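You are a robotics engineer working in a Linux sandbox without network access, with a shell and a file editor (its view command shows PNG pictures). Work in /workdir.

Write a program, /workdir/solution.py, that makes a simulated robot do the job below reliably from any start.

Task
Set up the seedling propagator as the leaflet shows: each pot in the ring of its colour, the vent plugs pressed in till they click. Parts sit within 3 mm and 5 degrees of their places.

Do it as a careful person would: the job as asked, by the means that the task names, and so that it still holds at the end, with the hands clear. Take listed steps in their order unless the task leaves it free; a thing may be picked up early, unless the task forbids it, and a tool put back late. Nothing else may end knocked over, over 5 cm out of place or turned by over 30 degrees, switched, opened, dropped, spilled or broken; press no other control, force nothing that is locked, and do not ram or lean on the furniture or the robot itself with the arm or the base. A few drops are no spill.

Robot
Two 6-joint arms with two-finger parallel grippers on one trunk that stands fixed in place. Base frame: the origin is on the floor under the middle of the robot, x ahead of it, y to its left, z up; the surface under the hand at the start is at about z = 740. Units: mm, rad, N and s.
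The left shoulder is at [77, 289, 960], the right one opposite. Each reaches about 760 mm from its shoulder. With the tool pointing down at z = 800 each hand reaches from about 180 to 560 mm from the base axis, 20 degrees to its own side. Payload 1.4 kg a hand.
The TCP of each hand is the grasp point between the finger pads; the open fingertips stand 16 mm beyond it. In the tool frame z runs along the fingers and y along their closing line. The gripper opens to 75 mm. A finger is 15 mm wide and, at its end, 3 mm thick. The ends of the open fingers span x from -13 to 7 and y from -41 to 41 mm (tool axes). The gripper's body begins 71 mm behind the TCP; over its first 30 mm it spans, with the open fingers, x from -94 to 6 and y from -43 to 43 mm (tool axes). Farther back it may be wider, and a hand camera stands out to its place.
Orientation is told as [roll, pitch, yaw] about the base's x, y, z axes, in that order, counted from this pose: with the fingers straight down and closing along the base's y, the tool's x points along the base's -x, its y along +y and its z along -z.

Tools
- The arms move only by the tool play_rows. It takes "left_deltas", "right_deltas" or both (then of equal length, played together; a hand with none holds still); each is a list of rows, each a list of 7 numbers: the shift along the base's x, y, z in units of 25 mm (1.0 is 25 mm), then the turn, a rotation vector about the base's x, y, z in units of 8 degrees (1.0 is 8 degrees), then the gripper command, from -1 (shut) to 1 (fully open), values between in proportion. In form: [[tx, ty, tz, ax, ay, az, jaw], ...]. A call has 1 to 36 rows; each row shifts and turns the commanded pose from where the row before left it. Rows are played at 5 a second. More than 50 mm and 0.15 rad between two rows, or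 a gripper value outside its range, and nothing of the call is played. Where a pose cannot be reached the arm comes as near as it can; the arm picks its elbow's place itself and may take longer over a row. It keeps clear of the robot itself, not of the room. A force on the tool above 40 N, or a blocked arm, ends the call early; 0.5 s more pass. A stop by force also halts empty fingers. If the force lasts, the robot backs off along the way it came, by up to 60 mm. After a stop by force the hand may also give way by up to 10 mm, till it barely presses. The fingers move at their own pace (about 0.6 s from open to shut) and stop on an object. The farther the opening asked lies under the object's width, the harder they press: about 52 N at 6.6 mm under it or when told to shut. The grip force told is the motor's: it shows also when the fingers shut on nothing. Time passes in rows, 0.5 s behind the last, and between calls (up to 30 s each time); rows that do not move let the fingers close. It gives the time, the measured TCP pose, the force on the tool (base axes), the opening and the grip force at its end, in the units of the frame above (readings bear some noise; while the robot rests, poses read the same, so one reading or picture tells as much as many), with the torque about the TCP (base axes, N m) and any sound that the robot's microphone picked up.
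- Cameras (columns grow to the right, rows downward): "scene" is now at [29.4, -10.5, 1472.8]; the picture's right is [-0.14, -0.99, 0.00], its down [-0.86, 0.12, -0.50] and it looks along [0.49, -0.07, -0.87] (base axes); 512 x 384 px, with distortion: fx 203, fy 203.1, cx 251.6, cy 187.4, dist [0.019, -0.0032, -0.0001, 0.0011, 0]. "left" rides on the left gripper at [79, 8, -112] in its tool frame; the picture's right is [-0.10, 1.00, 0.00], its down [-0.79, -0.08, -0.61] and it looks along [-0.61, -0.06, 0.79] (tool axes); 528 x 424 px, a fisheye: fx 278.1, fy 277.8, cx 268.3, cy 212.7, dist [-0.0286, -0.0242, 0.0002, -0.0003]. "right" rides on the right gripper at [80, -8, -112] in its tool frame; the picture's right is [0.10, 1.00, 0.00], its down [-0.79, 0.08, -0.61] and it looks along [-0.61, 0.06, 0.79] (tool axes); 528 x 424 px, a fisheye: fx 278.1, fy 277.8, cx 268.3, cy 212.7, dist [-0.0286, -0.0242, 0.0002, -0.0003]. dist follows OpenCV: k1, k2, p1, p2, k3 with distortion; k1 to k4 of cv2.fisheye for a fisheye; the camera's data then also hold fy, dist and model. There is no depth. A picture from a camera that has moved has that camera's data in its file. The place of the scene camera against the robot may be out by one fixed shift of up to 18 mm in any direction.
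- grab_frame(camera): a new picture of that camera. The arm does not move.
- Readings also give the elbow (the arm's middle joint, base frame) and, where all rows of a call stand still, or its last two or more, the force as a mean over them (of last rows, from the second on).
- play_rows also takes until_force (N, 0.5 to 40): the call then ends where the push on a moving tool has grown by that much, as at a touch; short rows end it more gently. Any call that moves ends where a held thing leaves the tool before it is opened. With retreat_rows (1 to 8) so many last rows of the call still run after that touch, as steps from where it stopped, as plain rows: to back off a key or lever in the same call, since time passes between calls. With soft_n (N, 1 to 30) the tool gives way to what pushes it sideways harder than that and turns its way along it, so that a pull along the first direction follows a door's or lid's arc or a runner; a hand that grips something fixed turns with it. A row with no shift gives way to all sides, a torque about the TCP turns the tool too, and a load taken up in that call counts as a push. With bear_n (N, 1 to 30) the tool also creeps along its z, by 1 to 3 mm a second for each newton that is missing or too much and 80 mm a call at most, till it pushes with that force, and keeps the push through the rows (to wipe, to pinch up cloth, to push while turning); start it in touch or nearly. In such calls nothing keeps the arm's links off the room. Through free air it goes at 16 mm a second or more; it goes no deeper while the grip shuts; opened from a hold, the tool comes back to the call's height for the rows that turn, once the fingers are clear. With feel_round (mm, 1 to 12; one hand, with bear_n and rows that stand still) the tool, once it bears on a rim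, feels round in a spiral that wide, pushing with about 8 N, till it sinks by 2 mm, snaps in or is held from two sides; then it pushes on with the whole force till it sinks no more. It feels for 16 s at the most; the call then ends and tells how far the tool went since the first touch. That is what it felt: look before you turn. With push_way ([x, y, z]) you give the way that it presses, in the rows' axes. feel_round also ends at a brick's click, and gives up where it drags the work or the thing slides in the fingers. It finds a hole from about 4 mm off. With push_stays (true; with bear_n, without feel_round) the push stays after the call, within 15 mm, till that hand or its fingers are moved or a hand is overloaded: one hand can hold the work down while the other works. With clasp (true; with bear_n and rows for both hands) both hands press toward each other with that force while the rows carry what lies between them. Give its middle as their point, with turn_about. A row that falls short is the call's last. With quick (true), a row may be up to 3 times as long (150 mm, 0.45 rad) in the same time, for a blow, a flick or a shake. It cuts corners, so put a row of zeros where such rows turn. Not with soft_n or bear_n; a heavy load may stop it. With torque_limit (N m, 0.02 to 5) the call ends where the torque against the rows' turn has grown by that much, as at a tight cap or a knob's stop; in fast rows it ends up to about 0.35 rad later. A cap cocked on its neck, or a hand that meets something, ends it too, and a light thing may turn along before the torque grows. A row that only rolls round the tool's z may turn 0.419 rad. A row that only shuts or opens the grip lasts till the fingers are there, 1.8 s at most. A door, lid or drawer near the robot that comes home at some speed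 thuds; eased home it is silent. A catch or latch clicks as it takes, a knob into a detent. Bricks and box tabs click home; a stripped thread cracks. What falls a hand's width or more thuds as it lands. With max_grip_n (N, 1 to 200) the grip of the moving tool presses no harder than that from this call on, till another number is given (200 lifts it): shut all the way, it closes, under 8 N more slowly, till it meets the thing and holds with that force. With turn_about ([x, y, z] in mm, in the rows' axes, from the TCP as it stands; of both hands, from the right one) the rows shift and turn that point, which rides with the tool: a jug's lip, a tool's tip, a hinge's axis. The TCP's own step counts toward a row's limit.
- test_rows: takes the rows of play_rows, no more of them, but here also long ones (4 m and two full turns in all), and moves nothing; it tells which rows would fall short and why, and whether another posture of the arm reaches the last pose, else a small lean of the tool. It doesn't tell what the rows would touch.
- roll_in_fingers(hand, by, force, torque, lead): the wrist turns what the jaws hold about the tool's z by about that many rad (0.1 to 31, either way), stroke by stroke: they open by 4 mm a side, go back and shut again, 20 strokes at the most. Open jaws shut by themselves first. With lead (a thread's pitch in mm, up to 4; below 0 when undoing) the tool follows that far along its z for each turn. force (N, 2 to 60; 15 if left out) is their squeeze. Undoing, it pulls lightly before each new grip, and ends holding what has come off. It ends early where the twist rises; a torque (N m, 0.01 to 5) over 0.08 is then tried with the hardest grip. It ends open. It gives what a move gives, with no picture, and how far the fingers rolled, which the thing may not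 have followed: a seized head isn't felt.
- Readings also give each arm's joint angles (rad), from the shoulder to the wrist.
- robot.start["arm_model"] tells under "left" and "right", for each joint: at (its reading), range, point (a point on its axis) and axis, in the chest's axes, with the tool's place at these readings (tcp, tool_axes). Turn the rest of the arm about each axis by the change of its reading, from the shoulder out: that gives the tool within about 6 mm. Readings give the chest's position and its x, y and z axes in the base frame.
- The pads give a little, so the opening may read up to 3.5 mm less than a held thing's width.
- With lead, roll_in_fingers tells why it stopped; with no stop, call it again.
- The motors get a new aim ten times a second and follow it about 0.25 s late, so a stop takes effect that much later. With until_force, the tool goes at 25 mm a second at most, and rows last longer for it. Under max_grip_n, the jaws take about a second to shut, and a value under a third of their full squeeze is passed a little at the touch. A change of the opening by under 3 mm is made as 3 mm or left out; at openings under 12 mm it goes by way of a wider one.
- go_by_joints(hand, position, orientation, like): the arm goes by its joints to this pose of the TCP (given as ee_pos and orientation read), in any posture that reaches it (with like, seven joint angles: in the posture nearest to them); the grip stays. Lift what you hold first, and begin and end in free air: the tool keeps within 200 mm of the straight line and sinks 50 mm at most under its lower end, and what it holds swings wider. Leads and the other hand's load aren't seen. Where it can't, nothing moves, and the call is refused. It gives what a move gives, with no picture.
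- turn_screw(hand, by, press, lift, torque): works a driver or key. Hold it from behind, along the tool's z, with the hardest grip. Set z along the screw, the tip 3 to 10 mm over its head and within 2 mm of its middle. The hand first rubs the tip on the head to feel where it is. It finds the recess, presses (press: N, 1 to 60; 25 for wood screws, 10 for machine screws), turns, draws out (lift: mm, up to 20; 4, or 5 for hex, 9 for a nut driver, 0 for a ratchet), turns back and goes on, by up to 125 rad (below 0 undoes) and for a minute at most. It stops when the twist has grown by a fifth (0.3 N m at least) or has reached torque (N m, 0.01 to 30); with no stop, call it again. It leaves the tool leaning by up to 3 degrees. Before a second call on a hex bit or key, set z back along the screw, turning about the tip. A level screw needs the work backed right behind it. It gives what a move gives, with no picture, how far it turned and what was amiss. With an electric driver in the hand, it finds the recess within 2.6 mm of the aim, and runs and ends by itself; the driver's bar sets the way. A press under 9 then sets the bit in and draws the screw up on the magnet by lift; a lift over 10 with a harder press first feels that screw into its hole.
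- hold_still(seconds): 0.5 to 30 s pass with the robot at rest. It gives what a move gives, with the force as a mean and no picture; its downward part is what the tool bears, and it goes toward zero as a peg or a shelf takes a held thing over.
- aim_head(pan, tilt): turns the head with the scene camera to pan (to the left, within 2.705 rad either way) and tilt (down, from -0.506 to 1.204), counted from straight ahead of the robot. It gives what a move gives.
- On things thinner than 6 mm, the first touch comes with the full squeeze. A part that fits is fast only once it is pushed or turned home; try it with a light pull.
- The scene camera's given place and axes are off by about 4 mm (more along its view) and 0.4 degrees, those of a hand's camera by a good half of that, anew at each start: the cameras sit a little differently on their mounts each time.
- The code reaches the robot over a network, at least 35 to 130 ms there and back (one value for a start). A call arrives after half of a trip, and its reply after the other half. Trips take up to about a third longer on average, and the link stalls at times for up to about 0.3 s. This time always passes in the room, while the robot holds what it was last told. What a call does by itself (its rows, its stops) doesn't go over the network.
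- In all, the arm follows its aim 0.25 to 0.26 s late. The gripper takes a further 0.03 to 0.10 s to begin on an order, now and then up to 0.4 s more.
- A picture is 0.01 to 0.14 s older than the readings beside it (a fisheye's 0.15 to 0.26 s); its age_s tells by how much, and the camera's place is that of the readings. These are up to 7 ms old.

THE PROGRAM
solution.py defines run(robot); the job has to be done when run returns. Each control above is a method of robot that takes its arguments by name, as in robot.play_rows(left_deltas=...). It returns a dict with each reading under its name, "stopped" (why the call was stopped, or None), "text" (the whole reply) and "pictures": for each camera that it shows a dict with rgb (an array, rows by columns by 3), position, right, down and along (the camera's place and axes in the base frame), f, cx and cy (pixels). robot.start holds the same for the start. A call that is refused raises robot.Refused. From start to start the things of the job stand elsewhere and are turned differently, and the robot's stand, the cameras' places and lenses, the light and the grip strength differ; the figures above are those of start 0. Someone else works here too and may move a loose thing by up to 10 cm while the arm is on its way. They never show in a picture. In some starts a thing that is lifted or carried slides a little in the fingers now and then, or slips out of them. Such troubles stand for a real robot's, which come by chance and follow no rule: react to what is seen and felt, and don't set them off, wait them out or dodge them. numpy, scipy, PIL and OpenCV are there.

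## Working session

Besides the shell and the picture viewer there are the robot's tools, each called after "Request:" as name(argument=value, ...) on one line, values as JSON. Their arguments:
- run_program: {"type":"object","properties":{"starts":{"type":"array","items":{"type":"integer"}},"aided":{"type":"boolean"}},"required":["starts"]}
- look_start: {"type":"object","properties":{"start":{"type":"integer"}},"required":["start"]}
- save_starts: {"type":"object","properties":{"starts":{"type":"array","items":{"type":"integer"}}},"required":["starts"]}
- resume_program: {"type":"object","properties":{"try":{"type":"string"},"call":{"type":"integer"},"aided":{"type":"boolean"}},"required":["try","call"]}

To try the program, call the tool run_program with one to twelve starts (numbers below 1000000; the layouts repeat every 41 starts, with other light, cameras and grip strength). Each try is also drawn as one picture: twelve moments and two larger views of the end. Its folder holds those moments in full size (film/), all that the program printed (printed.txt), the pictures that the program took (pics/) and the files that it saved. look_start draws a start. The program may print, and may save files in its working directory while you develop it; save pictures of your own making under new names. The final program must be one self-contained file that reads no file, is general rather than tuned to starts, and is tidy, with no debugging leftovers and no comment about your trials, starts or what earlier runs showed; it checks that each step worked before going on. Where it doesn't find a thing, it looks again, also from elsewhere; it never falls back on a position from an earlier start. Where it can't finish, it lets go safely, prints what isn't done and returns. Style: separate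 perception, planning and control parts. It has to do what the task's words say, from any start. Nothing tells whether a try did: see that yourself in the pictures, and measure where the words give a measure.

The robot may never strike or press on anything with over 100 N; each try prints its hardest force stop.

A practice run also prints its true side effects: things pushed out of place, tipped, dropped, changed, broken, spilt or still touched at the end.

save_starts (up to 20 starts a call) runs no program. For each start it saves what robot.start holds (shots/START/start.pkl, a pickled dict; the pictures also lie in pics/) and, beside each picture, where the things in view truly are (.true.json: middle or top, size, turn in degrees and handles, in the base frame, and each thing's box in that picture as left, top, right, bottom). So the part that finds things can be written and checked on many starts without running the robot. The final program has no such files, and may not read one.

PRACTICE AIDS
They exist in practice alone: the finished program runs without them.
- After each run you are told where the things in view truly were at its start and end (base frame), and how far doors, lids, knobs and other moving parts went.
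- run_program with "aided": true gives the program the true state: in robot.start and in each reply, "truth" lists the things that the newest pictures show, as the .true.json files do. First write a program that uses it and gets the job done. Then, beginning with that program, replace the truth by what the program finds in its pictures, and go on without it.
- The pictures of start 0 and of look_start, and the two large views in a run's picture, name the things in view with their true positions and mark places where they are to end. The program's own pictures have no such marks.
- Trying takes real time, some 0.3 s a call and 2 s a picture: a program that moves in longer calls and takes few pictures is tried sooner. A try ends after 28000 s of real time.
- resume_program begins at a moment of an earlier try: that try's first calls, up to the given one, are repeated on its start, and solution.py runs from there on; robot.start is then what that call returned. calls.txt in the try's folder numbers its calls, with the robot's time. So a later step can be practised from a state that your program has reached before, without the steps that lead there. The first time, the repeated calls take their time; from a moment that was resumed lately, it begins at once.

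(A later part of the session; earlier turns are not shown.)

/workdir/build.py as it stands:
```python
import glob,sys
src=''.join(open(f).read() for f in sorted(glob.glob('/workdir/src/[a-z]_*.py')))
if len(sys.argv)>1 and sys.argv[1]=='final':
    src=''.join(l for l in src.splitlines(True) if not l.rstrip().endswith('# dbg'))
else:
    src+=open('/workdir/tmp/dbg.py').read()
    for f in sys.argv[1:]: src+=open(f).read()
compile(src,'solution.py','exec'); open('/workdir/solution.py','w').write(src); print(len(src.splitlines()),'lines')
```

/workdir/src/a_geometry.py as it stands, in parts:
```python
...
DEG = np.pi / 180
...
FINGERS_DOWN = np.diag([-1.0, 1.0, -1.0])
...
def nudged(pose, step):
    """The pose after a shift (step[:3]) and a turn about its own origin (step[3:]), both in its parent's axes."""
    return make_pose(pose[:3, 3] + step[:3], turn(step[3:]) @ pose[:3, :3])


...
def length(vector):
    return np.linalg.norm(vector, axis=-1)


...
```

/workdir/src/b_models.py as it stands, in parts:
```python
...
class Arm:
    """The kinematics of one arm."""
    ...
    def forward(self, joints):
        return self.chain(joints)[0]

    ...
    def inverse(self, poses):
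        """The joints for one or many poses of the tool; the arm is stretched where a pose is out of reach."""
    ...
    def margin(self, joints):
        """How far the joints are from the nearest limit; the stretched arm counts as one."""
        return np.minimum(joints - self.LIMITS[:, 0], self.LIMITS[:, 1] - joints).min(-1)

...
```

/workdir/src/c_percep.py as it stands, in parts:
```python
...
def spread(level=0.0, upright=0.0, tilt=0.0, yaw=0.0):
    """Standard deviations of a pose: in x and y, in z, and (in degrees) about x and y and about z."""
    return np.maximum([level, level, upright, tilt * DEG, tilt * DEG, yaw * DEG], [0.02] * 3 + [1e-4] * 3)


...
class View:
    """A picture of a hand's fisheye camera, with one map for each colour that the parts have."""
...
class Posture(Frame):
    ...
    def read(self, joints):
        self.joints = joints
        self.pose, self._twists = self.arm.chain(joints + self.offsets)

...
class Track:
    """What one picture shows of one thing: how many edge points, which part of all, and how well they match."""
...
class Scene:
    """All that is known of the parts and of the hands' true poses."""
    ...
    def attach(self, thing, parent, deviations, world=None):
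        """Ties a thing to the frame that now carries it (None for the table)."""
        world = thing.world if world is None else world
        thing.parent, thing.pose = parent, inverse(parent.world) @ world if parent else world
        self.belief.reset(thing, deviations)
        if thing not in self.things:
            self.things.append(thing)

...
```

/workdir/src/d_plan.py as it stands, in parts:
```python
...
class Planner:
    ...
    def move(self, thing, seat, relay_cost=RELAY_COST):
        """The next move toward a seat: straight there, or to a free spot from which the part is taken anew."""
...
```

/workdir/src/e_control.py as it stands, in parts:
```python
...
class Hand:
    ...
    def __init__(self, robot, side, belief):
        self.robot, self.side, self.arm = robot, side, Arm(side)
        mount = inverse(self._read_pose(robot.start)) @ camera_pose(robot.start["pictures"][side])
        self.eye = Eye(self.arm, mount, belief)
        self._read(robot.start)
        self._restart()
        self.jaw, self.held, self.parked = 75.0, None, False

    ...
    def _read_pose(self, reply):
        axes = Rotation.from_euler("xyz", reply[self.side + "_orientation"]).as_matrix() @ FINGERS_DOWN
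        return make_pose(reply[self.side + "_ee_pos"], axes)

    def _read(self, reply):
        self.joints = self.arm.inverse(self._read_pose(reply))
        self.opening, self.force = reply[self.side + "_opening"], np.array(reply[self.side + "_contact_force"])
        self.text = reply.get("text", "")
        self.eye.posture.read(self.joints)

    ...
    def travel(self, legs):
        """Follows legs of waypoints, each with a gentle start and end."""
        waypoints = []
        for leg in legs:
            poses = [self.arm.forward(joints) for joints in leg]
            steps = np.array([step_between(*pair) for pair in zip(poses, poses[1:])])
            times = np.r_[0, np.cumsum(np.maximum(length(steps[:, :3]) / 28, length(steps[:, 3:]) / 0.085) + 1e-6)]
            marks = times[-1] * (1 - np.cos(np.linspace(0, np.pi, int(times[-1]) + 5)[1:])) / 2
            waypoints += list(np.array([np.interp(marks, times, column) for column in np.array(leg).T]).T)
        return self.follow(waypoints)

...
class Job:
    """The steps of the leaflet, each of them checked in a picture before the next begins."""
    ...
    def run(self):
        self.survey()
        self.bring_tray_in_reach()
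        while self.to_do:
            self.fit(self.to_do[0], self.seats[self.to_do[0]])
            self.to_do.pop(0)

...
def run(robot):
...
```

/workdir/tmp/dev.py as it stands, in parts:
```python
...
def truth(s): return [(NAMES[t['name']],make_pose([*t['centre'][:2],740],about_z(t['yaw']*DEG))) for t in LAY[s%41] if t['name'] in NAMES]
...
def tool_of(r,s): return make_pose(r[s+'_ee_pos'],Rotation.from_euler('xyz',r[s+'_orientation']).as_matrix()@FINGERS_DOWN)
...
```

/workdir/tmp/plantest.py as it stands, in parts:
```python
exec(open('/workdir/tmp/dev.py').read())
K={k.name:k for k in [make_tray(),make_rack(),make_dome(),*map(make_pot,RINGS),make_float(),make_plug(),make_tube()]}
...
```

Request:
run_program(starts=[3,11,24], aided=true)

```text
start 3: the program ran to its end; ended at 73 s after 25 calls; force stops 0; side effects: none; picture: runs/011_start3/film.png
truly, at the start (base frame, mm): green water tray middle [369.0, 18.0, 757.0], turned 99.0 degrees; grey pot rack middle [487.0, -209.0, 762.0], turned 9.0 degrees; clear dome middle [481.0, 266.0, 790.0], turned -12.0 degrees; orange seedling pot middle [218.0, -24.0, 774.0], turned -53.0 degrees; white seedling pot middle [539.0, 108.0, 773.0], turned 93.0 degrees; blue seedling pot middle [349.0, -322.0, 774.0], turned -42.0 degrees; yellow seedling pot middle [508.0, -322.0, 773.0], turned 95.0 degrees; black gauge tube middle [303.0, 191.0, 762.0], turned 166.0 degrees; orange float middle [224.0, 143.0, 773.0], turned 108.0 degrees; red vent plug middle [314.0, 271.0, 750.0], turned 133.0 degrees; red vent plug middle [267.0, 379.0, 750.0], turned -50.0 degrees; sealed seedling dish middle [295.0, 470.0, 748.0], turned 90.0 degrees; moss brick middle [415.0, 470.0, 748.0],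 turned -2.0 degrees
truly, at the end (base frame, mm): green water tray middle [369.0, 18.0, 757.0], turned 99.0 degrees; grey pot rack middle [487.0, -209.0, 762.0], turned 9.0 degrees; clear dome middle [481.0, 266.0, 790.0], turned -12.0 degrees; orange seedling pot middle [218.0, -24.0, 774.0], turned -53.0 degrees; white seedling pot middle [539.0, 108.0, 773.0], turned 93.0 degrees; blue seedling pot middle [349.0, -322.0, 774.0], turned -42.0 degrees; yellow seedling pot middle [508.0, -322.0, 773.0], turned 95.0 degrees; black gauge tube middle [303.0, 191.0, 762.0], turned 166.0 degrees; orange float middle [224.0, 143.0, 773.0], turned 108.0 degrees; red vent plug middle [314.0, 271.0, 750.0], turned 133.0 degrees; red vent plug middle [267.0, 379.0, 750.0], turned -50.0 degrees; sealed seedling dish middle [295.0, 470.0, 748.0], turned 90.0 degrees; white seedling box right front ear middle [267.0, 563.0, 741.0], turned to -0.0 degrees (shut 90.0, open 0.0); moss brick middle [415.0, 470.0, 748.0], turned -2.0 degrees; white seedling box right side middle [356.0, 563.0, 741.0], turned to 0.0 degrees (shut 90.0, open 0.0); white seedling box inner wall middle [222.0, 670.0, 741.0], turned to 0.0 degrees (shut 90.0, open 0.0)
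truly, parts that move: white seedling box right front ear turns from 90 (shut) to 0 (open) degrees: -0 at the start, -0 to -0 on the way, -0 at the end; white seedling box right side turns from 90 (shut) to 0 (open) degrees: 0 at the start, 0 to 0 on the way, 0 at the end; white seedling box inner wall turns from 90 (shut) to 0 (open) degrees: 0 at the start, 0 to 0 on the way, 0 at the end; white seedling box right back ear turns from 90 (shut) to 0 (open) degrees: 0 at the start, 0 to 0 on the way, 0 at the end; white seedling box right lid wing turns from 90 (shut) to 0 (open) degrees: 0 at the start, 0 to 0 on the way, 0 at the end
leaflet [638.  36.] 0.9383162
leaflet [650. 668.] 0.7465387
^^^^^^^^^^^^^^^^^^^^^^^^^^^^^^^^^^^^^^^^^^^^^^^^
  File "solution.py", line 1349, in go_over
    return hand.travel(self.planner.path(hand.eye, hand.joints, goal, hand.jaw, hand.held))
                       ~~~~~~~~~~~~~~~~~^^^^^^^^^^^^^^^^^^^^^^^^^^^^^^^^^^^^^^^^^^^^^^^^^^
  File "solution.py", line 1145, in path
    tries.append((min(room, 22), -height, [up] * (rises[0] > 0) + [across] + [down[::-1]] * (rises[1] > 0)))
                                                                             ~~~~~~~~~~~~~^~~~~~~~~~~~~~~~
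TypeError: can't multiply sequence by non-int of type 'numpy.bool'

start 11: the program ran to its end; ended at 73 s after 25 calls; force stops 0; side effects: none; picture: runs/011_start11/film.png
truly, at the start (base frame, mm): green water tray middle [356.0, -50.0, 757.0], turned -98.0 degrees; grey pot rack middle [519.0, -300.0, 762.0], turned 79.0 degrees; clear dome middle [412.0, 202.0, 790.0], turned -152.0 degrees; orange seedling pot middle [496.0, -10.0, 774.0], turned -53.0 degrees; white seedling pot middle [322.0, -306.0, 773.0], turned 144.0 degrees; blue seedling pot middle [236.0, -248.0, 774.0], turned -68.0 degrees; yellow seedling pot middle [229.0, -155.0, 773.0], turned 35.0 degrees; black gauge tube middle [230.0, 226.0, 762.0], turned -10.0 degrees; orange float middle [272.0, 114.0, 773.0], turned 87.0 degrees; red vent plug middle [219.0, 73.0, 750.0], turned 63.0 degrees; red vent plug middle [228.0, 298.0, 750.0], turned -137.0 degrees; sealed seedling dish middle [295.0, 420.0, 748.0], turned 90.0 degrees; moss brick middle [415.0, 420.0, 748.0], turned -2.0 degrees; propagator leaflet middle [723.0, -49.0, 873.0], turned -86.0 degrees
truly, at the end (base frame, mm): green water tray middle [356.0, -50.0, 757.0], turned -98.0 degrees; grey pot rack middle [519.0, -300.0, 762.0], turned 79.0 degrees; clear dome middle [412.0, 202.0, 790.0], turned -152.0 degrees; orange seedling pot middle [496.0, -10.0, 774.0], turned -53.0 degrees; white seedling pot middle [322.0, -306.0, 773.0], turned 144.0 degrees; blue seedling pot middle [236.0, -248.0, 774.0], turned -68.0 degrees; yellow seedling pot middle [229.0, -155.0, 773.0], turned 35.0 degrees; black gauge tube middle [230.0, 226.0, 762.0], turned -10.0 degrees; orange float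 middle [272.0, 114.0, 773.0], turned 87.0 degrees; red vent plug middle [219.0, 73.0, 750.0], turned 63.0 degrees; red vent plug middle [228.0, 298.0, 750.0], turned -137.0 degrees; sealed seedling dish middle [295.0, 420.0, 748.0], turned 90.0 degrees; white seedling box right front ear middle [267.0, 513.0, 741.0], turned to -0.0 degrees (shut 90.0, open 0.0); white seedling box right side middle [356.0, 513.0, 741.0], turned to 0.0 degrees (shut 90.0, open 0.0); moss brick middle [415.0, 420.0, 748.0], turned -2.0 degrees; white seedling box inner wall middle [221.0, 620.0, 741.0], turned to 0.0 degrees (shut 90.0, open 0.0)
truly, parts that move: white seedling box right front ear turns from 90 (shut) to 0 (open) degrees: -0 at the start, -0 to -0 on the way, -0 at the end; white seedling box right side turns from 90 (shut) to 0 (open) degrees: 0 at the start, 0 to 0 on the way, 0 at the end; white seedling box inner wall turns from 90 (shut) to 0 (open) degrees: 0 at the start, 0 to 0 on the way, 0 at the end; white seedling box right back ear turns from 90 (shut) to 0 (open) degrees: 0 at the start, 0 to 0 on the way, 0 at the end; white seedling box right lid wing turns from 90 (shut) to 0 (open) degrees: 0 at the start, 0 to 0 on the way, 0 at the end
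leaflet [626. -60.] 0.94593185
leaflet [644. 620.] 0.7082988
^^^^^^^^^^^^^^^^^^^^^^^^^^^^^^^^^^^^^^^^^^^^^^^^
  File "solution.py", line 1349, in go_over
    return hand.travel(self.planner.path(hand.eye, hand.joints, goal, hand.jaw, hand.held))
                       ~~~~~~~~~~~~~~~~~^^^^^^^^^^^^^^^^^^^^^^^^^^^^^^^^^^^^^^^^^^^^^^^^^^
  File "solution.py", line 1145, in path
    tries.append((min(room, 22), -height, [up] * (rises[0] > 0) + [across] + [down[::-1]] * (rises[1] > 0)))
                                                                             ~~~~~~~~~~~~~^~~~~~~~~~~~~~~~
TypeError: can't multiply sequence by non-int of type 'numpy.bool'

start 24: the program ran to its end; ended at 71 s after 25 calls; force stops 0; side effects: none; picture: runs/011_start24/film.png
truly, at the start (base frame, mm): green water tray middle [346.0, -62.0, 757.0], turned 159.0 degrees; grey pot rack middle [555.0, -346.0, 762.0], turned -122.0 degrees; clear dome middle [497.0, 226.0, 790.0], turned -163.0 degrees; orange seedling pot middle [334.0, -440.0, 774.0], turned -66.0 degrees; white seedling pot middle [329.0, -337.0, 773.0], turned -73.0 degrees; blue seedling pot middle [535.0, -123.0, 774.0], turned 53.0 degrees; yellow seedling pot middle [558.0, -23.0, 773.0], turned 80.0 degrees; black gauge tube middle [450.0, 98.0, 762.0], turned 25.0 degrees; orange float middle [306.0, 120.0, 773.0], turned 105.0 degrees; red vent plug middle [278.0, 190.0, 750.0], turned -66.0 degrees; red vent plug middle [368.0, 83.0, 750.0], turned 43.0 degrees; sealed seedling dish middle [345.0, 370.0, 748.0], turned 90.0 degrees; moss brick middle [465.0, 370.0, 748.0], turned -2.0 degrees; white seedling box right front ear middle [317.0, 463.0, 741.0], turned to -0.0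 degrees (shut 90.0, open 0.0); white seedling box right side middle [406.0, 463.0, 741.0], turned to 0.0 degrees (shut 90.0, open 0.0); white seedling box right back ear middle [493.0, 463.0, 741.0], turned to 0.0 degrees (shut 90.0, open 0.0)
truly, at the end (base frame, mm): green water tray middle [346.0, -62.0, 757.0], turned 159.0 degrees; grey pot rack middle [555.0, -346.0, 762.0], turned -122.0 degrees; clear dome middle [497.0, 226.0, 790.0], turned -163.0 degrees; orange seedling pot middle [334.0, -440.0, 774.0], turned -66.0 degrees; white seedling pot middle [329.0, -337.0, 773.0], turned -73.0 degrees; blue seedling pot middle [535.0, -123.0, 774.0], turned 53.0 degrees; yellow seedling pot middle [558.0, -23.0, 773.0], turned 80.0 degrees; black gauge tube middle [450.0, 98.0, 762.0], turned 25.0 degrees; orange float middle [306.0, 120.0, 773.0], turned 105.0 degrees; red vent plug middle [278.0, 190.0, 750.0], turned -66.0 degrees; red vent plug middle [368.0, 83.0, 750.0], turned 43.0 degrees; white seedling box right front ear middle [317.0, 463.0, 741.0], turned to -0.0 degrees (shut 90.0, open 0.0); sealed seedling dish middle [345.0, 370.0, 748.0], turned 90.0 degrees; white seedling box inner wall middle [272.0, 570.0, 741.0], turned to 0.0 degrees (shut 90.0, open 0.0); white seedling box wall top middle [295.0, 570.0, 741.0], turned to -0.0 degrees (shut 90.0, open 0.0); white seedling box front wall middle [319.0, 570.0, 741.0], turned to -0.0 degrees (shut 90.0, open 0.0)
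truly, parts that move: white seedling box right front ear turns from 90 (shut) to 0 (open) degrees: -0 at the start, -0 to -0 on the way, -0 at the end; white seedling box right side turns from 90 (shut) to 0 (open) degrees: 0 at the start, 0 to 0 on the way, 0 at the end; white seedling box right back ear turns from 90 (shut) to 0 (open) degrees: 0 at the start, 0 to 0 on the way, 0 at the end; white seedling box inner wall turns from 90 (shut) to 0 (open) degrees: 0 at the start, 0 to 0 on the way, 0 at the end; white seedling box wall top turns from 90 (shut) to 0 (open) degrees: -0 at the start, -0 to -0 on the way, -0 at the end; white seedling box front wall turns from 90 (shut) to 0 (open) degrees: -0 at the start, -0 to -0 on the way, -0 at the end; white seedling box right lid wing turns from 90 (shut) to 0 (open) degrees: 0 at the start, 0 to 0 on the way, 0 at the end
leaflet [704. -68.] 0.94128317
leaflet [722. 588.] 0.65789217
^^^^^^^^^^^^^^^^^^^^^^^^^^^^^^^^^^^^^^^^^^^^^^^^
  File "solution.py", line 1349, in go_over
    return hand.travel(self.planner.path(hand.eye, hand.joints, goal, hand.jaw, hand.held))
                       ~~~~~~~~~~~~~~~~~^^^^^^^^^^^^^^^^^^^^^^^^^^^^^^^^^^^^^^^^^^^^^^^^^^
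  File "solution.py", line 1145, in path
    tries.append((min(room, 22), -height, [up] * (rises[0] > 0) + [across] + [down[::-1]] * (rises[1] > 0)))
                                                                             ~~~~~~~~~~~~~^~~~~~~~~~~~~~~~
TypeError: can't multiply sequence by non-int of type 'numpy.bool'
```

```bash
cd /workdir; export OMP_NUM_THREADS=1 OPENBLAS_NUM_THREADS=1
python - <<'E'
p='/workdir/src/d_plan.py'; s=open(p).read()
s=s.replace('''            tries.append((min(room, 22), -height, [up] * (rises[0] > 0) + [across] + [down[::-1]] * (rises[1] > 0)))
''','''            tries.append((min(room, 22), -height, [up, across, down[::-1]]))
''')
open(p,'w').write(s)
p='/workdir/src/e_control.py'; s=open(p).read()
s=s.replace('''        for leg in legs:
            poses''','''        for leg in (leg for leg in legs if np.abs(leg[-1] - leg[0]).max() > 0.002):
            poses''')
s=s.replace("for column in np.array(leg).T]","for column in leg.T]")
open(p,'w').write(s)
E
cat > tmp/fake.py <<'E'
# control-flow test: kinematic robot with dead bands, perception stubbed out
import os,sys,pickle
os.makedirs('/tmp/fk',exist_ok=True)
exec(open('/workdir/tmp/dev.py').read()); os.chdir('/tmp/fk'); exec(open('/workdir/tmp/dbg.py').read())
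class Fake:
    class Refused(Exception): pass
    def __init__(s,n):
        s.start=pickle.load(open(f'/workdir/shots/{n}/start.pkl','rb')); s.n=n; s.t=0; s.calls=0; s.pics=0
        s.cmd={a:tool_of(s.start,a) for a in('left','right')}; s.q={a:Arm(a).inverse(s.cmd[a]) for a in s.cmd}; s.op={a:75 for a in s.cmd}; s.width=0; s.low=1e9
    def reply(s):
        r=dict(time=s.t,stopped=None,text='a click' if s.click else '',pictures=s.start['pictures'])
        for a in s.cmd:
            T=Arm(a).forward(s.q[a]); r[a+'_ee_pos']=T[:3,3]; r[a+'_orientation']=Rotation.from_matrix(T[:3,:3]@FINGERS_DOWN).as_euler('xyz'); r[a+'_opening']=s.op[a]; r[a+'_contact_force']=[0,0,0]
        return r
    click=False
    def play_rows(s,left_deltas=None,right_deltas=None,**kw):
        s.calls+=1
        for a,rows in(('left',left_deltas),('right',right_deltas)):
            if rows is None: continue
            assert 1<=len(rows)<=36; A=Arm(a)
            for r in rows:
                r=np.array(r); assert length(r[:3])*25<=50 and length(r[3:6])*8*DEG<=0.15 and -1<=r[6]<=1 and np.isfinite(r).all()
                s.cmd[a]=nudged(s.cmd[a],np.r_[r[:3]*25,r[3:6]*8*DEG]); g=A.inverse(s.cmd[a])
                if A.margin(g)<-0.01: print('LIMIT',g)
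                B=np.array([4,18,5,8,9,9])/1000; s.q[a]=np.clip(s.q[a],g-B,g+B); s.t+=0.2
                s.op[a]=(r[6]+1)*37.5 or s.width
        s.t+=0.6; return s.reply()
    def grab_frame(s,camera): s.pics+=1; return s.reply()
    def aim_head(s,**k): return s.reply()
def _obs(self,shot):
    out={}
    for t in self.things: k=out[t]=Track(t); k.count=100; k.match=k.fill=k.seen=0.9
    return out
def _survey(self,things,shots):
    T=truth(R.n)
    for t in things:
        k=next(i for i,(n,_) in enumerate(T) if n==t.kind.name); self.attach(t,None,spread(1),T.pop(k)[1])
Scene.observe=_obs; Scene.survey=_survey; Scene.calibrate=lambda s,shot:True; View.__init__=(lambda f:lambda s,p,c:f(s,p,c) if isinstance(s,HeadView) else None)(View.__init__)
_take=Job.take
def take(self,hand,thing,move): R.width=move.grip.width; return _take(self,hand,thing,move)
Job.take=take
_press=Job.press
def press(self,*a):
    R.click=True; r=_press(self,*a); R.click=False; return r
Job.press=press
for n in map(int,sys.argv[1:]):
    R=Fake(n); t0=time.time(); run(R); print(n,'sim',round(R.t),'calls',R.calls,'pics',R.pics,'cpu',round(time.time()-t0))
E
python tmp/fake.py 3 0; python build.py
```

```text
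leaflet [632.  36.] 0.4829249
3 sim 373 calls 176 pics 121 cpu 11
leaflet [716. -84.] 0.6855949
0 sim 400 calls 191 pics 132 cpu 13
1523 lines
```

Request:
run_program(starts=[3,11,24], aided=true)

```text
start 3: the program ran to its end; ended at 465 s after 319 calls; force stops 0; side effects: none; picture: runs/012_start3/film.png
truly, at the start (base frame, mm): green water tray middle [369.0, 18.0, 757.0], turned 99.0 degrees; grey pot rack middle [487.0, -209.0, 762.0], turned 9.0 degrees; clear dome middle [481.0, 266.0, 790.0], turned -12.0 degrees; orange seedling pot middle [218.0, -24.0, 774.0], turned -53.0 degrees; white seedling pot middle [539.0, 108.0, 773.0], turned 93.0 degrees; blue seedling pot middle [349.0, -322.0, 774.0], turned -42.0 degrees; yellow seedling pot middle [508.0, -322.0, 773.0], turned 95.0 degrees; black gauge tube middle [303.0, 191.0, 762.0], turned 166.0 degrees; orange float middle [224.0, 143.0, 773.0], turned 108.0 degrees; red vent plug middle [314.0, 271.0, 750.0], turned 133.0 degrees; red vent plug middle [267.0, 379.0, 750.0], turned -50.0 degrees; sealed seedling dish middle [295.0, 470.0, 748.0], turned 90.0 degrees; moss brick middle [415.0, 470.0, 748.0], turned -2.0 degrees
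truly, at the end (base frame, mm): green water tray middle [369.0, 18.0, 757.0], turned 99.0 degrees; grey pot rack middle [369.0, 18.0, 766.0], turned -82.0 degrees; clear dome middle [481.0, 266.0, 790.0], turned -12.0 degrees; orange seedling pot middle [199.0, -116.0, 774.0], turned -53.0 degrees; white seedling pot middle [352.0, -42.0, 777.0], turned 101.0 degrees; blue seedling pot middle [387.0, 76.0, 778.0], turned 12.0 degrees; yellow seedling pot middle [404.0, -35.0, 777.0], turned 133.0 degrees; black gauge tube middle [370.0, 19.0, 766.0], turned -155.0 degrees; orange float middle [370.0, 19.0, 781.0], turned 88.0 degrees; red vent plug middle [314.0, 271.0, 750.0], turned 133.0 degrees; red vent plug middle [267.0, 379.0, 750.0], turned -50.0 degrees; sealed seedling dish middle [295.0, 470.0, 748.0], turned 90.0 degrees; white seedling box right front ear middle [267.0, 563.0, 741.0], turned to -0.0 degrees (shut 90.0, open 0.0); moss brick middle [415.0, 470.0, 748.0], turned -2.0 degrees; white seedling box right side middle [356.0, 563.0, 741.0], turned to 0.0 degrees (shut 90.0, open 0.0); white seedling box inner wall middle [222.0, 670.0, 741.0], turned to 0.0 degrees (shut 90.0, open 0.0)
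truly, parts that move: white seedling box right front ear turns from 90 (shut) to 0 (open) degrees: -0 at the start, -0 to -0 on the way, -0 at the end; white seedling box right side turns from 90 (shut) to 0 (open) degrees: 0 at the start, 0 to 0 on the way, 0 at the end; white seedling box inner wall turns from 90 (shut) to 0 (open) degrees: 0 at the start, 0 to 0 on the way, 0 at the end; white seedling box right back ear turns from 90 (shut) to 0 (open) degrees: 0 at the start, 0 to 0 on the way, 0 at the end; white seedling box right lid wing turns from 90 (shut) to 0 (open) degrees: 0 at the start, 0 to 0 on the way, 0 at the end
leaflet [638.  36.] 0.9378284
leaflet [650. 668.] 0.7533088
Stopped: could not take the orange pot. Not done: orange pot, dome, plug, plug.

start 11: the program ran to its end; ended at 378 s after 260 calls; force stops 0; side effects: none; picture: runs/012_start11/film.png
truly, at the start (base frame, mm): green water tray middle [356.0, -50.0, 757.0], turned -98.0 degrees; grey pot rack middle [519.0, -300.0, 762.0], turned 79.0 degrees; clear dome middle [412.0, 202.0, 790.0], turned -152.0 degrees; orange seedling pot middle [496.0, -10.0, 774.0], turned -53.0 degrees; white seedling pot middle [322.0, -306.0, 773.0], turned 144.0 degrees; blue seedling pot middle [236.0, -248.0, 774.0], turned -68.0 degrees; yellow seedling pot middle [229.0, -155.0, 773.0], turned 35.0 degrees; black gauge tube middle [230.0, 226.0, 762.0], turned -10.0 degrees; orange float middle [272.0, 114.0, 773.0], turned 87.0 degrees; red vent plug middle [219.0, 73.0, 750.0], turned 63.0 degrees; red vent plug middle [228.0, 298.0, 750.0], turned -137.0 degrees; sealed seedling dish middle [295.0, 420.0, 748.0], turned 90.0 degrees; moss brick middle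 [415.0, 420.0, 748.0], turned -2.0 degrees; propagator leaflet middle [723.0, -49.0, 873.0], turned -86.0 degrees
truly, at the end (base frame, mm): green water tray middle [356.0, -50.0, 757.0], turned -98.0 degrees; grey pot rack middle [358.0, -49.0, 768.0], turned 82.0 degrees; clear dome middle [511.0, 196.0, 790.0], turned -145.0 degrees; orange seedling pot middle [496.0, -10.0, 774.0], turned -53.0 degrees; white seedling pot middle [393.0, 4.0, 777.0], turned 166.0 degrees; blue seedling pot middle [236.0, -248.0, 774.0], turned -68.0 degrees; yellow seedling pot middle [338.0, 10.0, 777.0], turned 117.0 degrees; black gauge tube middle [357.0, -48.0, 766.0], turned -9.0 degrees; orange float middle [334.0, -31.0, 775.0], turned 91.0 degrees; red vent plug middle [219.0, 73.0, 750.0], turned 63.0 degrees; red vent plug middle [228.0, 298.0, 750.0], turned -137.0 degrees; sealed seedling dish middle [295.0, 420.0, 748.0], turned 90.0 degrees; white seedling box right front ear middle [267.0, 513.0, 741.0], turned to -0.0 degrees (shut 90.0, open 0.0); white seedling box right side middle [356.0, 513.0, 741.0], turned to 0.0 degrees (shut 90.0, open 0.0); moss brick middle [415.0, 420.0, 748.0], turned -2.0 degrees; white seedling box inner wall middle [221.0, 620.0, 741.0], turned to 0.0 degrees (shut 90.0, open 0.0)
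truly, parts that move: white seedling box right front ear turns from 90 (shut) to 0 (open) degrees: -0 at the start, -0 to -0 on the way, -0 at the end; white seedling box right side turns from 90 (shut) to 0 (open) degrees: 0 at the start, 0 to 0 on the way, 0 at the end; white seedling box inner wall turns from 90 (shut) to 0 (open) degrees: 0 at the start, 0 to 0 on the way, 0 at the end; white seedling box right back ear turns from 90 (shut) to 0 (open) degrees: 0 at the start, 0 to 0 on the way, 0 at the end; white seedling box right lid wing turns from 90 (shut) to 0 (open) degrees: 0 at the start, 0 to 0 on the way, 0 at the end
leaflet [626. -60.] 0.9373258
leaflet [644. 620.] 0.7219118
Stopped: could not take the blue pot. Not done: blue pot, orange pot, dome, plug, plug.

start 24: the program ran to its end; ended at 615 s after 418 calls; force stops 0; side effects: none; picture: runs/012_start24/film.png
truly, at the start (base frame, mm): green water tray middle [346.0, -62.0, 757.0], turned 159.0 degrees; grey pot rack middle [555.0, -346.0, 762.0], turned -122.0 degrees; clear dome middle [497.0, 226.0, 790.0], turned -163.0 degrees; orange seedling pot middle [334.0, -440.0, 774.0], turned -66.0 degrees; white seedling pot middle [329.0, -337.0, 773.0], turned -73.0 degrees; blue seedling pot middle [535.0, -123.0, 774.0], turned 53.0 degrees; yellow seedling pot middle [558.0, -23.0, 773.0], turned 80.0 degrees; black gauge tube middle [450.0, 98.0, 762.0], turned 25.0 degrees; orange float middle [306.0, 120.0, 773.0], turned 105.0 degrees; red vent plug middle [278.0, 190.0, 750.0], turned -66.0 degrees; red vent plug middle [368.0, 83.0, 750.0], turned 43.0 degrees; sealed seedling dish middle [345.0, 370.0, 748.0], turned 90.0 degrees; moss brick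 middle [465.0, 370.0, 748.0], turned -2.0 degrees; white seedling box right front ear middle [317.0, 463.0, 741.0], turned to -0.0 degrees (shut 90.0, open 0.0); white seedling box right side middle [406.0, 463.0, 741.0], turned to 0.0 degrees (shut 90.0, open 0.0); white seedling box right back ear middle [493.0, 463.0, 741.0], turned to 0.0 degrees (shut 90.0, open 0.0)
truly, at the end (base frame, mm): green water tray middle [347.0, -61.0, 757.0], turned 159.0 degrees; grey pot rack middle [347.0, -58.0, 768.0], turned -21.0 degrees; clear dome middle [347.0, -61.0, 816.0], turned 159.0 degrees; orange seedling pot middle [286.0, -63.0, 778.0], turned 4.0 degrees; white seedling pot middle [391.0, -102.0, 777.0], turned -33.0 degrees; blue seedling pot middle [303.0, -13.0, 778.0], turned 123.0 degrees; yellow seedling pot middle [409.0, -52.0, 777.0], turned 164.0 degrees; black gauge tube middle [347.0, -57.0, 766.0], turned -21.0 degrees; orange float middle [347.0, -57.0, 781.0], turned 84.0 degrees; red vent plug middle [295.0, -42.0, 848.0], turned -86.0 degrees; red vent plug middle [398.0, -81.0, 848.0], turned 82.0 degrees; white seedling box right front ear middle [317.0, 463.0, 741.0], turned to -0.0 degrees (shut 90.0, open 0.0); sealed seedling dish middle [345.0, 370.0, 748.0], turned 90.0 degrees; white seedling box inner wall middle [272.0, 570.0, 741.0], turned to 0.0 degrees (shut 90.0, open 0.0); white seedling box wall top middle [295.0, 570.0, 741.0], turned to -0.0 degrees (shut 90.0, open 0.0); white seedling box front wall middle [319.0, 570.0, 741.0], turned to -0.0 degrees (shut 90.0, open 0.0)
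truly, parts that move: white seedling box right front ear turns from 90 (shut) to 0 (open) degrees: -0 at the start, -0 to -0 on the way, -0 at the end; white seedling box right side turns from 90 (shut) to 0 (open) degrees: 0 at the start, 0 to 0 on the way, 0 at the end; white seedling box right back ear turns from 90 (shut) to 0 (open) degrees: 0 at the start, 0 to 0 on the way, 0 at the end; white seedling box inner wall turns from 90 (shut) to 0 (open) degrees: 0 at the start, 0 to 0 on the way, 0 at the end; white seedling box wall top turns from 90 (shut) to 0 (open) degrees: -0 at the start, -0 to -0 on the way, -0 at the end; white seedling box front wall turns from 90 (shut) to 0 (open) degrees: -0 at the start, -0 to -0 on the way, -0 at the end; white seedling box right lid wing turns from 90 (shut) to 0 (open) degrees: 0 at the start, 0 to 0 on the way, 0 at the end
leaflet [704. -68.] 0.9478206
leaflet [722. 588.] 0.65498054
```

```bash
cd /workdir; cut -c1-200 runs/012_start24/dbg.txt | sed 's/  */ /g' | awk '/MOVE/{n++} n<=3 || n>=8' | head -150
```

```text
 40.4 survey tray[346. -62.] rack[ 558. -347.] dome[496. 229.] yellow pot[559. -22.] blue pot[ 537. -122.] orange pot[ 337. -443.] float[305. 122.] plug[368. 85.] plug[276. 192.] white pot[ 331. -33
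 40.4 MOVE rack right w 7 tilt 15 cost 0.13 to [346. -62. 743.] cpu 50
 76.0 #11 m14 rack 430/0.86 e[ 1.1 -0.9 -0.2]y0.7t0.0/0 tray 0/0.00 e[0.3 0.6 0.4]y0.4t0.1/0
 79.0 #12 m2 rack 413/0.90 e[ 0.8 -1.4 -0.2]y0.7t0.0/0 tray 0/0.00 e[0.3 0.6 0.4]y0.4t0.1/0
 80.9 #13 m1 rack 392/0.97 e[ 0.7 -1.3 -0.2]y0.7t0.0/0 tray 0/0.00 e[0.3 0.6 0.4]y0.4t0.1/0
 80.9 grasp miss [-0.7 0.3 -0.8][ 0.1 -0.1 -0. ]
 82.4 closed 7.3 7
 82.4 #14 m1 rack 420/0.97 e[ 0.2 -2. -0.1]y0.6t0.2/0 tray 0/0.00 e[0.3 0.6 0.4]y0.4t0.1/0
 84.3 #15 m1 rack 420/0.94 e[ 1.1 -1.3 0.9]y0.6t1.8/2 tray 0/0.00 e[0.3 0.6 0.4]y0.4t0.1/0
 92.6 #16 m1 rack 420/0.94 e[-0.7 -1.3 -1. ]y0.2t1.0/1 tray 105/0.98 e[0.3 0.3 0.5]y0.4t0.1/0
 95.7 #17 m2 rack 419/0.94 e[-1.1 -1.5 -0.7]y0.3t0.8/1 tray 101/0.95 e[-0.1 0.4 0.5]y0.4t0.1/0
 97.4 #18 m1 rack 419/0.93 e[-0.5 -1.4 -1.2]y0.3t0.0/0 tray 104/0.94 e[-0.3 0.5 0.6]y0.4t0.1/0
 97.4 align [-0.8 -0.1 -0.4][-0.1 0. 0.1]
 100.2 #19 m2 rack 419/0.93 e[-1.3 -0.9 -1.3]y0.4t0.4/1 tray 102/0.96 e[-0.6 0.6 0.6]y0.4t0.1/0
 100.2 align [-0.1 -0.5 -0.2][ 0.3 -0.2 -0. ]
 101.8 entered [0.8 0.2 2.8][-0.3 0.3 0. ] [0.9 0.4 0. ]
 103.0 #20 m2 rack 418/0.83 e[-1.9 -0.6 -1.3]y0.3t0.3/0 tray 171/0.76 e[-0.8 0.7 0.7]y0.3t0.1/0
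 103.0 deeper [ 1. -0.6 8.3][0. 0.2 0. ] [-1.3 -0.7 0.2]
 105.0 down [ 0.7 -0.7 -3.9][-0.1 0. 0. ] [ 0.2 -0.4 0. ]
 106.2 down [-0.9 -1.6 -3.2][-0.3 0.4 0.1] [-1. -0.2 3.4]
 107.4 down [-0.6 -2.1 -3.1][-0.3 0.4 -0. ] [-0.5 -1.5 2.7]
 108.6 down [-0.6 -2.1 -3.1][-0.3 0.4 -0. ] [-0.3 0. 2.8]
 109.8 down [-0.8 -1.9 -3.1][-0.3 0.4 0.1] [-1.7 -0.9 3.3]
 111.0 down [-1. -1.7 -3.1][-0.3 0.4 0.1] [-0.9 -0.3 2.7]
 112.2 down [-1. -1.8 -3. ][-0.3 0.4 0.1] [-1.4 -1.2 3.3]
 113.4 down [-1.1 -1.8 -3. ][-0.4 0.4 0.1] [-0.6 -0.7 3.3]
 113.4 #21 m8 rack 417/0.77 e[-1.8 -1. -1.5]y0.4t0.6/0 tray 237/0.81 e[-1.6 0. 0.7]y0.4t0.1/0
 116.9 #22 m2 rack 441/0.84 e[-1.4 -0.6 -1. ]y0.4t2.0/2 tray 257/0.86 e[-1.3 0.4 0.8]y0.4t0.1/0
 116.9 released [-0.3 -2.7 -1.2][-1.8 1. 0. ]
 116.9 MOVE tube left w 22 tilt 10 cost 0.23 to [346. -58. 745.] cpu 54
 131.9 #23 m4 tube 59/1.00 e[0. 2.2 0. ]t0.0/0 rack 297/0.96 e[ 0.5 0.3 -1.9]y0.6t2.1/2
 134.0 #24 m1 tube 70/1.00 e[0.1 2.2 0. ]t0.0/0 rack 268/0.93 e[ 0.6 0.4 -1.9]y0.7t2.1/2
 136.1 #25 m1 tube 79/1.00 e[0.1 2.2 0. ]t0.0/0 rack 232/0.94 e[ 0.6 0.4 -1.9]y0.7t2.1/2
 142.9 grasp miss [ 0.7 -0.3 0.3][-0.1 -0. -0. ]
 144.7 closed 20.8 22
 144.7 #26 m6 tube 55/1.00 e[-0.1 2. 0.1]t0.4/0 rack 236/0.93 e[ 0.6 0.4 -1.8]y0.7t2.1/2
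 146.8 #27 m1 tube 55/1.00 e[-0.8 2.6 0.4]t0.1/0 rack 270/0.94 e[ 0.7 0.5 -1.8]y0.7t2.1/2
 153.1 #28 m1 tube 56/0.84 e[ 0.4 0.4 -0.1]t2.1/2 rack 478/0.98 e[ 1.1 0.1 -1.9]y0.7t2.1/2
 155.0 #29 m1 tube 56/0.78 e[ 0.2 -0.1 0.5]t2.0/2 rack 491/0.97 e[ 1. -0.1 -1.9]y0.7t2.1/2
 158.1 #30 m2 tube 56/0.66 e[0.1 0.7 0.8]t2.0/2 rack 499/0.96 e[ 0.9 -0.1 -1.8]y0.7t2.1/2
 158.1 align [-0.2 0.2 -0.1][0.2 0.1 0. ]
 159.7 entered [1.1 0.1 3.7][0.2 0.3 0. ] [-0.1 0. 1.3]
 161.1 #31 m2 tube 36/0.87 e[0.5 0.4 0.3]t1.4/2 rack 518/0.94 e[ 0.9 -0.2 -1.8]y0.7t2.1/2
 161.1 deeper [0.4 1.7 5.9][ 0.7 -0.1 0. ] [-1.7 1.1 -0.7]
 162.9 down [ 1.3 1.2 -8.1][0.1 0. 0. ] [ 0.4 0.2 -0.1]
 164.3 down [-0.7 1. -0.4][0.1 0. 0. ] [ 0.3 -0.7 3.2]
 164.3 #32 m2 tube 26/0.99 e[0.2 0.7 1.2]t1.1/3 rack 528/0.88 e[-0.1 0.6 -1.8]y0.7t2.1/2
 168.0 #33 m2 tube 41/0.95 e[-0.1 0.8 0.6]t0.3/0 rack 492/0.95 e[-0. 0.5 -1.8]y0.7t2.1/2
 168.0 released [-0.7 0.4 -0.4][ 1.8 -0.6 0. ]
 168.0 MOVE float left w 12 tilt 10 cost 0.0 to [349. -58. 745.] cpu 58
 174.7 #34 m2 float 47/1.00 e[-1.1 1.5 -0. ]t0.0/0 tube 17/0.80 e[-0.4 0.9 0.2]t0.4/0
 176.8 #35 m1 float 60/0.99 e[-1.1 1.4 -0. ]t0.0/0 tube 18/0.77 e[-0.4 0.9 0.1]t0.3/0
 178.9 #36 m1 float 67/1.00 e[-1.1 1.4 -0. ]t0.0/0 tube 17/0.75 e[-0.5 0.8 0.1]t0.2/0
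 180.7 grasp miss [ 0.1 -0.4 0.5][ 0.1 -0.1 -0.1]
 182.7 closed 10.8 12
 182.7 #37 m2 float 48/0.90 e[-1.1 1.8 0. ]t0.2/0 tube 18/0.78 e[-0.4 0.8 0.1]t0.1/0
 184.8 #38 m1 float 48/0.89 e[-1.7 1.2 0.2]t0.5/0 tube 17/0.76 e[-0.4 0.9 0. ]t0.1/0
 188.9 #39 m1 float 49/0.94 e[-0.2 2.7 0.9]t0.4/1 tube 21/0.88 e[-0.3 0.9 -0. ]t0.1/0
 193.4 #40 m3 float 49/0.98 e[-0.3 2.7 1.8]t0.2/1 tube 16/0.82 e[-0.3 0.8 0. ]t0.1/0
 200.1 #41 m5 float 49/0.93 e[-0.9 2.5 1.1]t0.1/1 tube 15/0.92 e[-0.3 0.7 0. ]t0.1/0
 200.1 align [ 1.5 -0.8 -0.6][-0. 0.2 0. ]
 201.7 #42 m1 float 49/0.94 e[-0.6 2. 2. ]t0.3/1 tube 15/0.88 e[-0.3 0.7 0. ]t0.2/0
 201.7 align [ 0.1 0.9 -0.5][ 0.2 0.4 -0. ]
 208.4 #43 m5 float 49/0.97 e[-0.6 2. 1.8]t0.2/1 tube 14/0.88 e[0.5 0.6 0. ]t0.2/0
 208.4 align [-0.9 0.7 -0.2][ 0.2 0.1 -0. ]
 210.1 entered [ 0.5 -0.9 2. ][ 0. 0. -0.] [0.7 0. 1.1]
 211.3 #44 m2 float 36/0.94 e[-0.7 2.3 1.9]t0.2/2 tube 16/0.91 e[0.2 0.6 0. ]t0.3/0
 211.3 deeper [ 0.9 -1.7 7.1][ 0.1 0.1 -0. ] [0.3 0.8 1.2]
 213.2 down [ 2.6 -3.5 -22. ][-0.7 -0.5 0. ] [-0.3 1. -0.1]
 214.7 down [ 2.9 -4.1 -7.9][-0.9 -0.7 0. ] [ 0.5 -0.1 0.5]
 216.1 down [ 2.6 -2.8 -5.3][-0.5 -0.5 0. ] [ 1.1 -1.1 7.9]
 217.3 down [ 2.6 -2.7 -5.1][-0.5 -0.5 0. ] [ 0.5 -0.5 6.7]
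 218.5 down [ 2. -3.1 -5.1][-0.4 -0.4 0. ] [-0.4 0.4 5.9]
 219.7 down [ 2. -2.6 -5.2][-0.4 -0.3 0. ] [0.9 0.2 6.9]
 220.9 down [ 2.5 -2.5 -5.1][-0.4 -0.3 0. ] [-0.1 1.3 5.5]
 222.1 down [ 1.4 -2.8 -5.2][-0.4 -0.2 0. ] [-0.6 0.6 5.1]
 222.1 #45 m8 float 15/1.00 e[-1.2 1.8 2.1]t0.7/2 tube 17/0.78 e[0.4 0.5 0.1]t0.3/1
 225.7 #46 m2 float 29/1.00 e[-0.7 1.6 1.6]t0.3/0 tube 20/0.85 e[ 0.1 -0.3 0. ]t0.3/0
 225.7 released [ 0.8 -2. -5.5][-0.2 0.1 0. ]
 421.4 MOVE dome left w 47 tilt 10 cost 0.04 to [347. -61. 766.] cpu 83
 435.2 #94 m4 dome 417/0.96 e[-2.3 1.9 -0. ]y0.1t0.1/0 tray 0/0.00 e[-0.5 -0.3 1.4]y0.6t0.1/0
 437.2 #95 m1 dome 422/0.92 e[-2.3 1.9 -0. ]y0.1t0.1/0 tray 0/0.00 e[-0.5 -0.3 1.4]y0.6t0.1/0
 439.1 #96 m1 dome 410/0.91 e[-2.6 2. -0. ]y0.0t0.1/0 tray 0/0.00 e[-0.5 -0.3 1.4]y0.6t0.1/0
 439.1 grasp miss [ 0.1 -0.1 -1.2][-0.3 0.2 0.1]
 440.6 closed 47.5 47
 440.6 #97 m1 dome 404/0.90 e[-2.6 2.1 -0.1]y0.1t0.2/0 tray 0/0.00 e[-0.5 -0.3 1.4]y0.6t0.1/0
 442.5 #98 m1 dome 405/0.89 e[-2.2 2.7 0.7]y-0.1t1.1/1 tray 0/0.00 e[-0.5 -0.3 1.4]y0.6t0.1/0
 449.1 #99 m1 dome 404/0.91 e[-1.7 0.2 1.5]y-0.1t0.3/1 tray 312/0.36 e[-1.1 0.1 1.4]y0.7t0.1/0 BAD rack:0.27 orange pot:0.20
 452.4 #100 m2 dome 405/0.91 e[-1.6 -0. 1.2]y-0.2t0.1/1 tray 305/0.29 e[-1.1 0.2 1.4]y0.7t0.1/0 BAD rack:0.28 orange pot:0.24
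 459.1 #101 m5 dome 405/0.91 e[-1.8 -0. 0.8]y0.7t0.5/0 tray 306/0.25 e[-1. 0.4 1.4]y0.7t0.1/0 BAD rack:0.27 orange pot:0.25
 459.1 align [-0.4 1.8 -0.4][0.3 0.1 0. ]
 462.1 #102 m2 dome 405/0.91 e[-1.4 0.6 1.5]y0.7t0.2/1 tray 330/0.27 e[-0.9 0.4 1.4]y0.8t0.1/0 BAD rack:0.29 orange pot:0.25
 462.1 align [ 0.5 0. -0.2][ 0.1 -0. 0.1]
 463.9 entered [0. 1.3 0.7][0.3 0.1 0. ] [ 1.2 -1.7 -0.9]
 465.1 #103 m2 dome 405/0.92 e[-1.6 0.7 0.9]y0.6t0.4/0 tray 295/0.38 e[-1. 0.5 1.4]y0.8t0.1/0 BAD rack:0.27 orange pot:0.26
 465.1 deeper [-0.5 1.2 4.9][0.3 0. 0.1] [-0.1 -0.4 -1.3]
 467.0 down [ 0.1 1.6 -1.4][0.1 0. 0.1] [ 0.9 -0.5 3.9]
 468.2 down [-0.3 1.2 -1.4][0.1 0. 0.1] [-1.2 1.7 1.5]
 469.4 down [-0.2 1.4 -1.5][0.1 0. 0.1] [0.5 0. 1.5]
 470.7 down [-0.4 1.2 -1.5][ 0.1 0. -0. ] [-0.7 -0.3 2.1]
 471.9 down [-0.1 1.6 -1.5][ 0.2 -0. 0.1] [-0.9 0.6 2.2]
 473.1 down [-0.1 1.4 -1.2][ 0.2 -0. -0. ] [-1.4 1.3 0.2]
 474.3 down [-0.3 1.2 -1.2][ 0.2 -0. -0. ] [-0.1 0.4 2. ]
 475.5 down [ 0.4 1.7 -1.3][0.2 0. 0.2] [ 0.8 -0.2 3. ]
 475.5 #104 m8 dome 403/0.93 e[-2. 0.6 1.4]y0.6t0.3/0 tray 289/0.38 e[-1.1 0.4 1.4]y0.7t0.1/0 BAD rack:0.28 orange pot:0.24
 479.0 #105 m2 dome 408/0.96 e[-1.7 1. 1.3]y0.6t0.3/0 tray 355/0.24 e[-1. 0.6 1.4]y0.7t0.1/0 BAD rack:0.22 orange pot:0.24
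 479.0 released [-0.3 0.9 -1.5][ 0.2 -0. 0.1]
 479.0 MOVE plug right w 28 tilt 10 cost 0.04 to [398. -80. 840.] cpu 88
 495.2 #106 m4 plug 94/1.00 e[-1.4 1. -0.1]t0.0/0 dome 160/0.85 e[-1.5 1. 0.6]y0.5t0.3/0 BAD float:0.00
 497.6 #107 m1 plug 106/0.98 e[-1.3 1. -0.1]t0.0/0 dome 99/0.61 e[-1.5 0.9 0.6]y0.5t0.3/0 BAD yellow pot:0.41
 504.8 #108 m5 plug 114/0.95 e[-1. 0.9 -0.1]t0.0/0 dome 69/0.79 e[-1.7 1.1 0.7]y0.4t0.2/0 BAD yellow pot:0.39
 511.3 grasp miss [ 1.2 -0.3 -1.1][-0.1 0. -0.2]
 512.5 closed 26.5 28
 512.5 #109 m6 plug 94/0.94 e[-1.2 0.8 0.1]t0.1/0 dome 69/0.82 e[-1.6 1. 0.7]y0.5t0.2/0 BAD yellow pot:0.40
 514.7 #110 m1 plug 93/0.91 e[-1.3 0.5 -0.4]t0.5/0 dome 122/0.64 e[-1.7 0.9 0.8]y0.5t0.2/0
 520.9 #111 m1 plug 93/0.90 e[ 0.6 1.7 -0.2]t0.6/0 dome 418/0.86 e[-1.1 0.5 0.8]y0.6t0.2/0 BAD tray:0.19 yellow pot:0.36 blue pot:0.27 orange pot:0.07 white pot:0.41
 522.8 #112 m1 plug 93/0.88 e[ 1.1 1.1 -0.8]t0.5/0 dome 414/0.88 e[-1.1 0.4 0.9]y0.6t0.2/0 BAD tray:0.20 yellow pot:0.42 blue pot:0.21 orange pot:0.08 white pot:0.42
 529.6 #113 m5 plug 94/0.84 e[ 0.5 1. -0.5]t0.1/0 dome 402/0.83 e[-1.3 0.5 0.9]y0.6t0.2/0 BAD tray:0.29 blue pot:0.36 orange pot:0.26 white pot:0.38
 529.6 align [-1.2 1.3 0.2][ 0.1 0.2 -0. ]
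 536.2 #114 m5 plug 94/0.88 e[ 0.6 0.9 -0.7]t0.4/0 dome 399/0.84 e[-1.2 0.5 0.9]y0.6t0.2/0 BAD tray:0.27 blue pot:0.35 orange pot:0.25 white pot:0.39
 536.2 align [0.9 1.5 1.4][ 0.2 -0.2 -0. ]
 540.3 #115 m3 plug 94/0.88 e[-0.2 1.4 0.3]t0.4/0 dome 401/0.83 e[-1.3 0.4 0.9]y0.6t0.2/0 BAD tray:0.24 orange pot:0.24 white pot:0.38
 540.3 align [-0.4 -0.1 0.4][ 0.2 -0.2 -0. ]
 542.0 entered [-1.7 -1.2 -0.1][-0. 0.1 0. ] [0.8 0.4 0.7]
 543.2 #116 m2 plug 94/0.90 e[-0.7 -0.1 1. ]t0.6/0 dome 379/0.83 e[-1.3 0.4 1. ]y0.6t0.2/0 BAD tray:0.29 blue pot:0.41 orange pot:0.11
 543.2 deeper [0.1 0.4 5.3][ 0.3 -0.4 -0. ] [-0.2 0.3 0.1]
 545.1 press 4 [ 0.7 -0.2 0.6][ 0.3 -0.5 -0. ] [ 0.5 -0.1 7.1] 26.5 False
 546.4 press 8 [1. 0. 1.3][ 0.3 -0.7 -0. ] [-0.3 0.1 8.3] 26.5 False
 547.5 TEXT ["right joints allow a turn about the tool's z of: [2.094, -2.094]", 'heard: snap'] {'stopped': None, 'time': 547.5, 'heard': 'snap'}
 547.5 press 12 [ 1.3 -0.3 2.9][ 0.3 -0.8 -0. ] [-0.3 0. 11.5] 26.5 False
 548.8 press 16 [ 1.5 -0.5 3.5][ 0.4 -0.8 -0. ] [ 0.6 0. 15.8] 26.5 False
 550.0 press 20 [ 1.7 -0.4 4. ][ 0.4 -1. -0. ] [ 0.9 0.9 20.5] 26.5 False
 551.2 press 24 [3.5 0.6 5.9][ 0.6 -1.3 -0. ] [ 1.3 -0.1 23.1] 26.5 False
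 552.6 press 28 [4.5 0.7 7.2][ 0.7 -1.5 -0. ] [ 0.5 -0.4 27.3] 26.5 False
 553.8 press 32 [ 5.3 1.5 10.9][ 1. -2.1 -0. ] [ 1.2 0.6 29.8] 26.5 False
 555.2 #117 m9 plug 94/0.90 e[-0.1 0.7 -0.2]t0.6/0 dome 391/0.81 e[-0.4 0.4 1. ]y0.6t0.2/0 BAD blue pot:0.31 orange pot:0.12 white pot:0.40
 558.8 #118 m2 plug 102/1.00 e[-0.1 0.9 -0.6]t0.4/0 dome 381/0.85 e[-0.4 0.4 1. ]y0.7t0.2/0 BAD tray:0.21 blue pot:0.25 orange pot:0.08 white pot:0.36
 558.8 released [-0.7 -0.6 2. ][ 0.1 -0.2 -0. ]
 558.8 MOVE plug left w 28 tilt 10 cost 0.0 to [295. -42. 840.] cpu 94
 570.5 #119 m4 plug 97/1.00 e[-1.7 0.6 -0.1]t0.0/0 dome 78/0.72 e[-0.6 1.1 0.7]y0.7t0.0/0
 572.8 #120 m1 plug 108/1.00 e[-1.7 0.6 -0.1]t0.0/0 dome 65/0.75 e[-0.6 1.5 0.6]y0.8t0.0/0
 574.9 #121 m1 plug 117/1.00 e[-1.7 0.8 -0.1]t0.0/0 dome 57/0.79 e[-0.5 1.8 0.5]y0.8t0.1/0
 576.4 grasp miss [ 0.2 -0. 0. ][0.2 0.1 0.3]
 578.2 closed 26.2 28
 578.2 #122 m2 plug 96/1.00 e[-2. 1.2 0.4]t0.1/0 dome 60/0.68 e[-0.5 2. 0.5]y0.7t0.1/0
 580.1 #123 m1 plug 96/0.99 e[-2. 1.2 0.2]t0.5/0 dome 69/0.77 e[-0.5 2.2 0.5]y0.7t0.1/0
 585.0 #124 m1 plug 96/0.99 e[-0.3 0.2 -0.6]t0.5/1 dome 252/0.90 e[-0.6 1.2 0.4]y0.6t0.1/0 BAD rack:0.19 orange pot:0.35
 586.9 #125 m1 plug 96/0.98 e[-0.1 0.1 -0.8]t0.7/1 dome 242/0.89 e[-0.6 1.2 0.3]y0.6t0.1/0 BAD rack:0.17 orange pot:0.36
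 588.7 #126 m1 plug 96/0.98 e[-0.8 -0.6 -1.4]t0.6/0 dome 273/0.86 e[-0.8 1.4 0.3]y0.6t0.1/0 BAD rack:0.17 yellow pot:0.00 orange pot:0.37
 588.7 align [-0.6 0.1 -0.5][-0.5 -0.1 -0. ]
```

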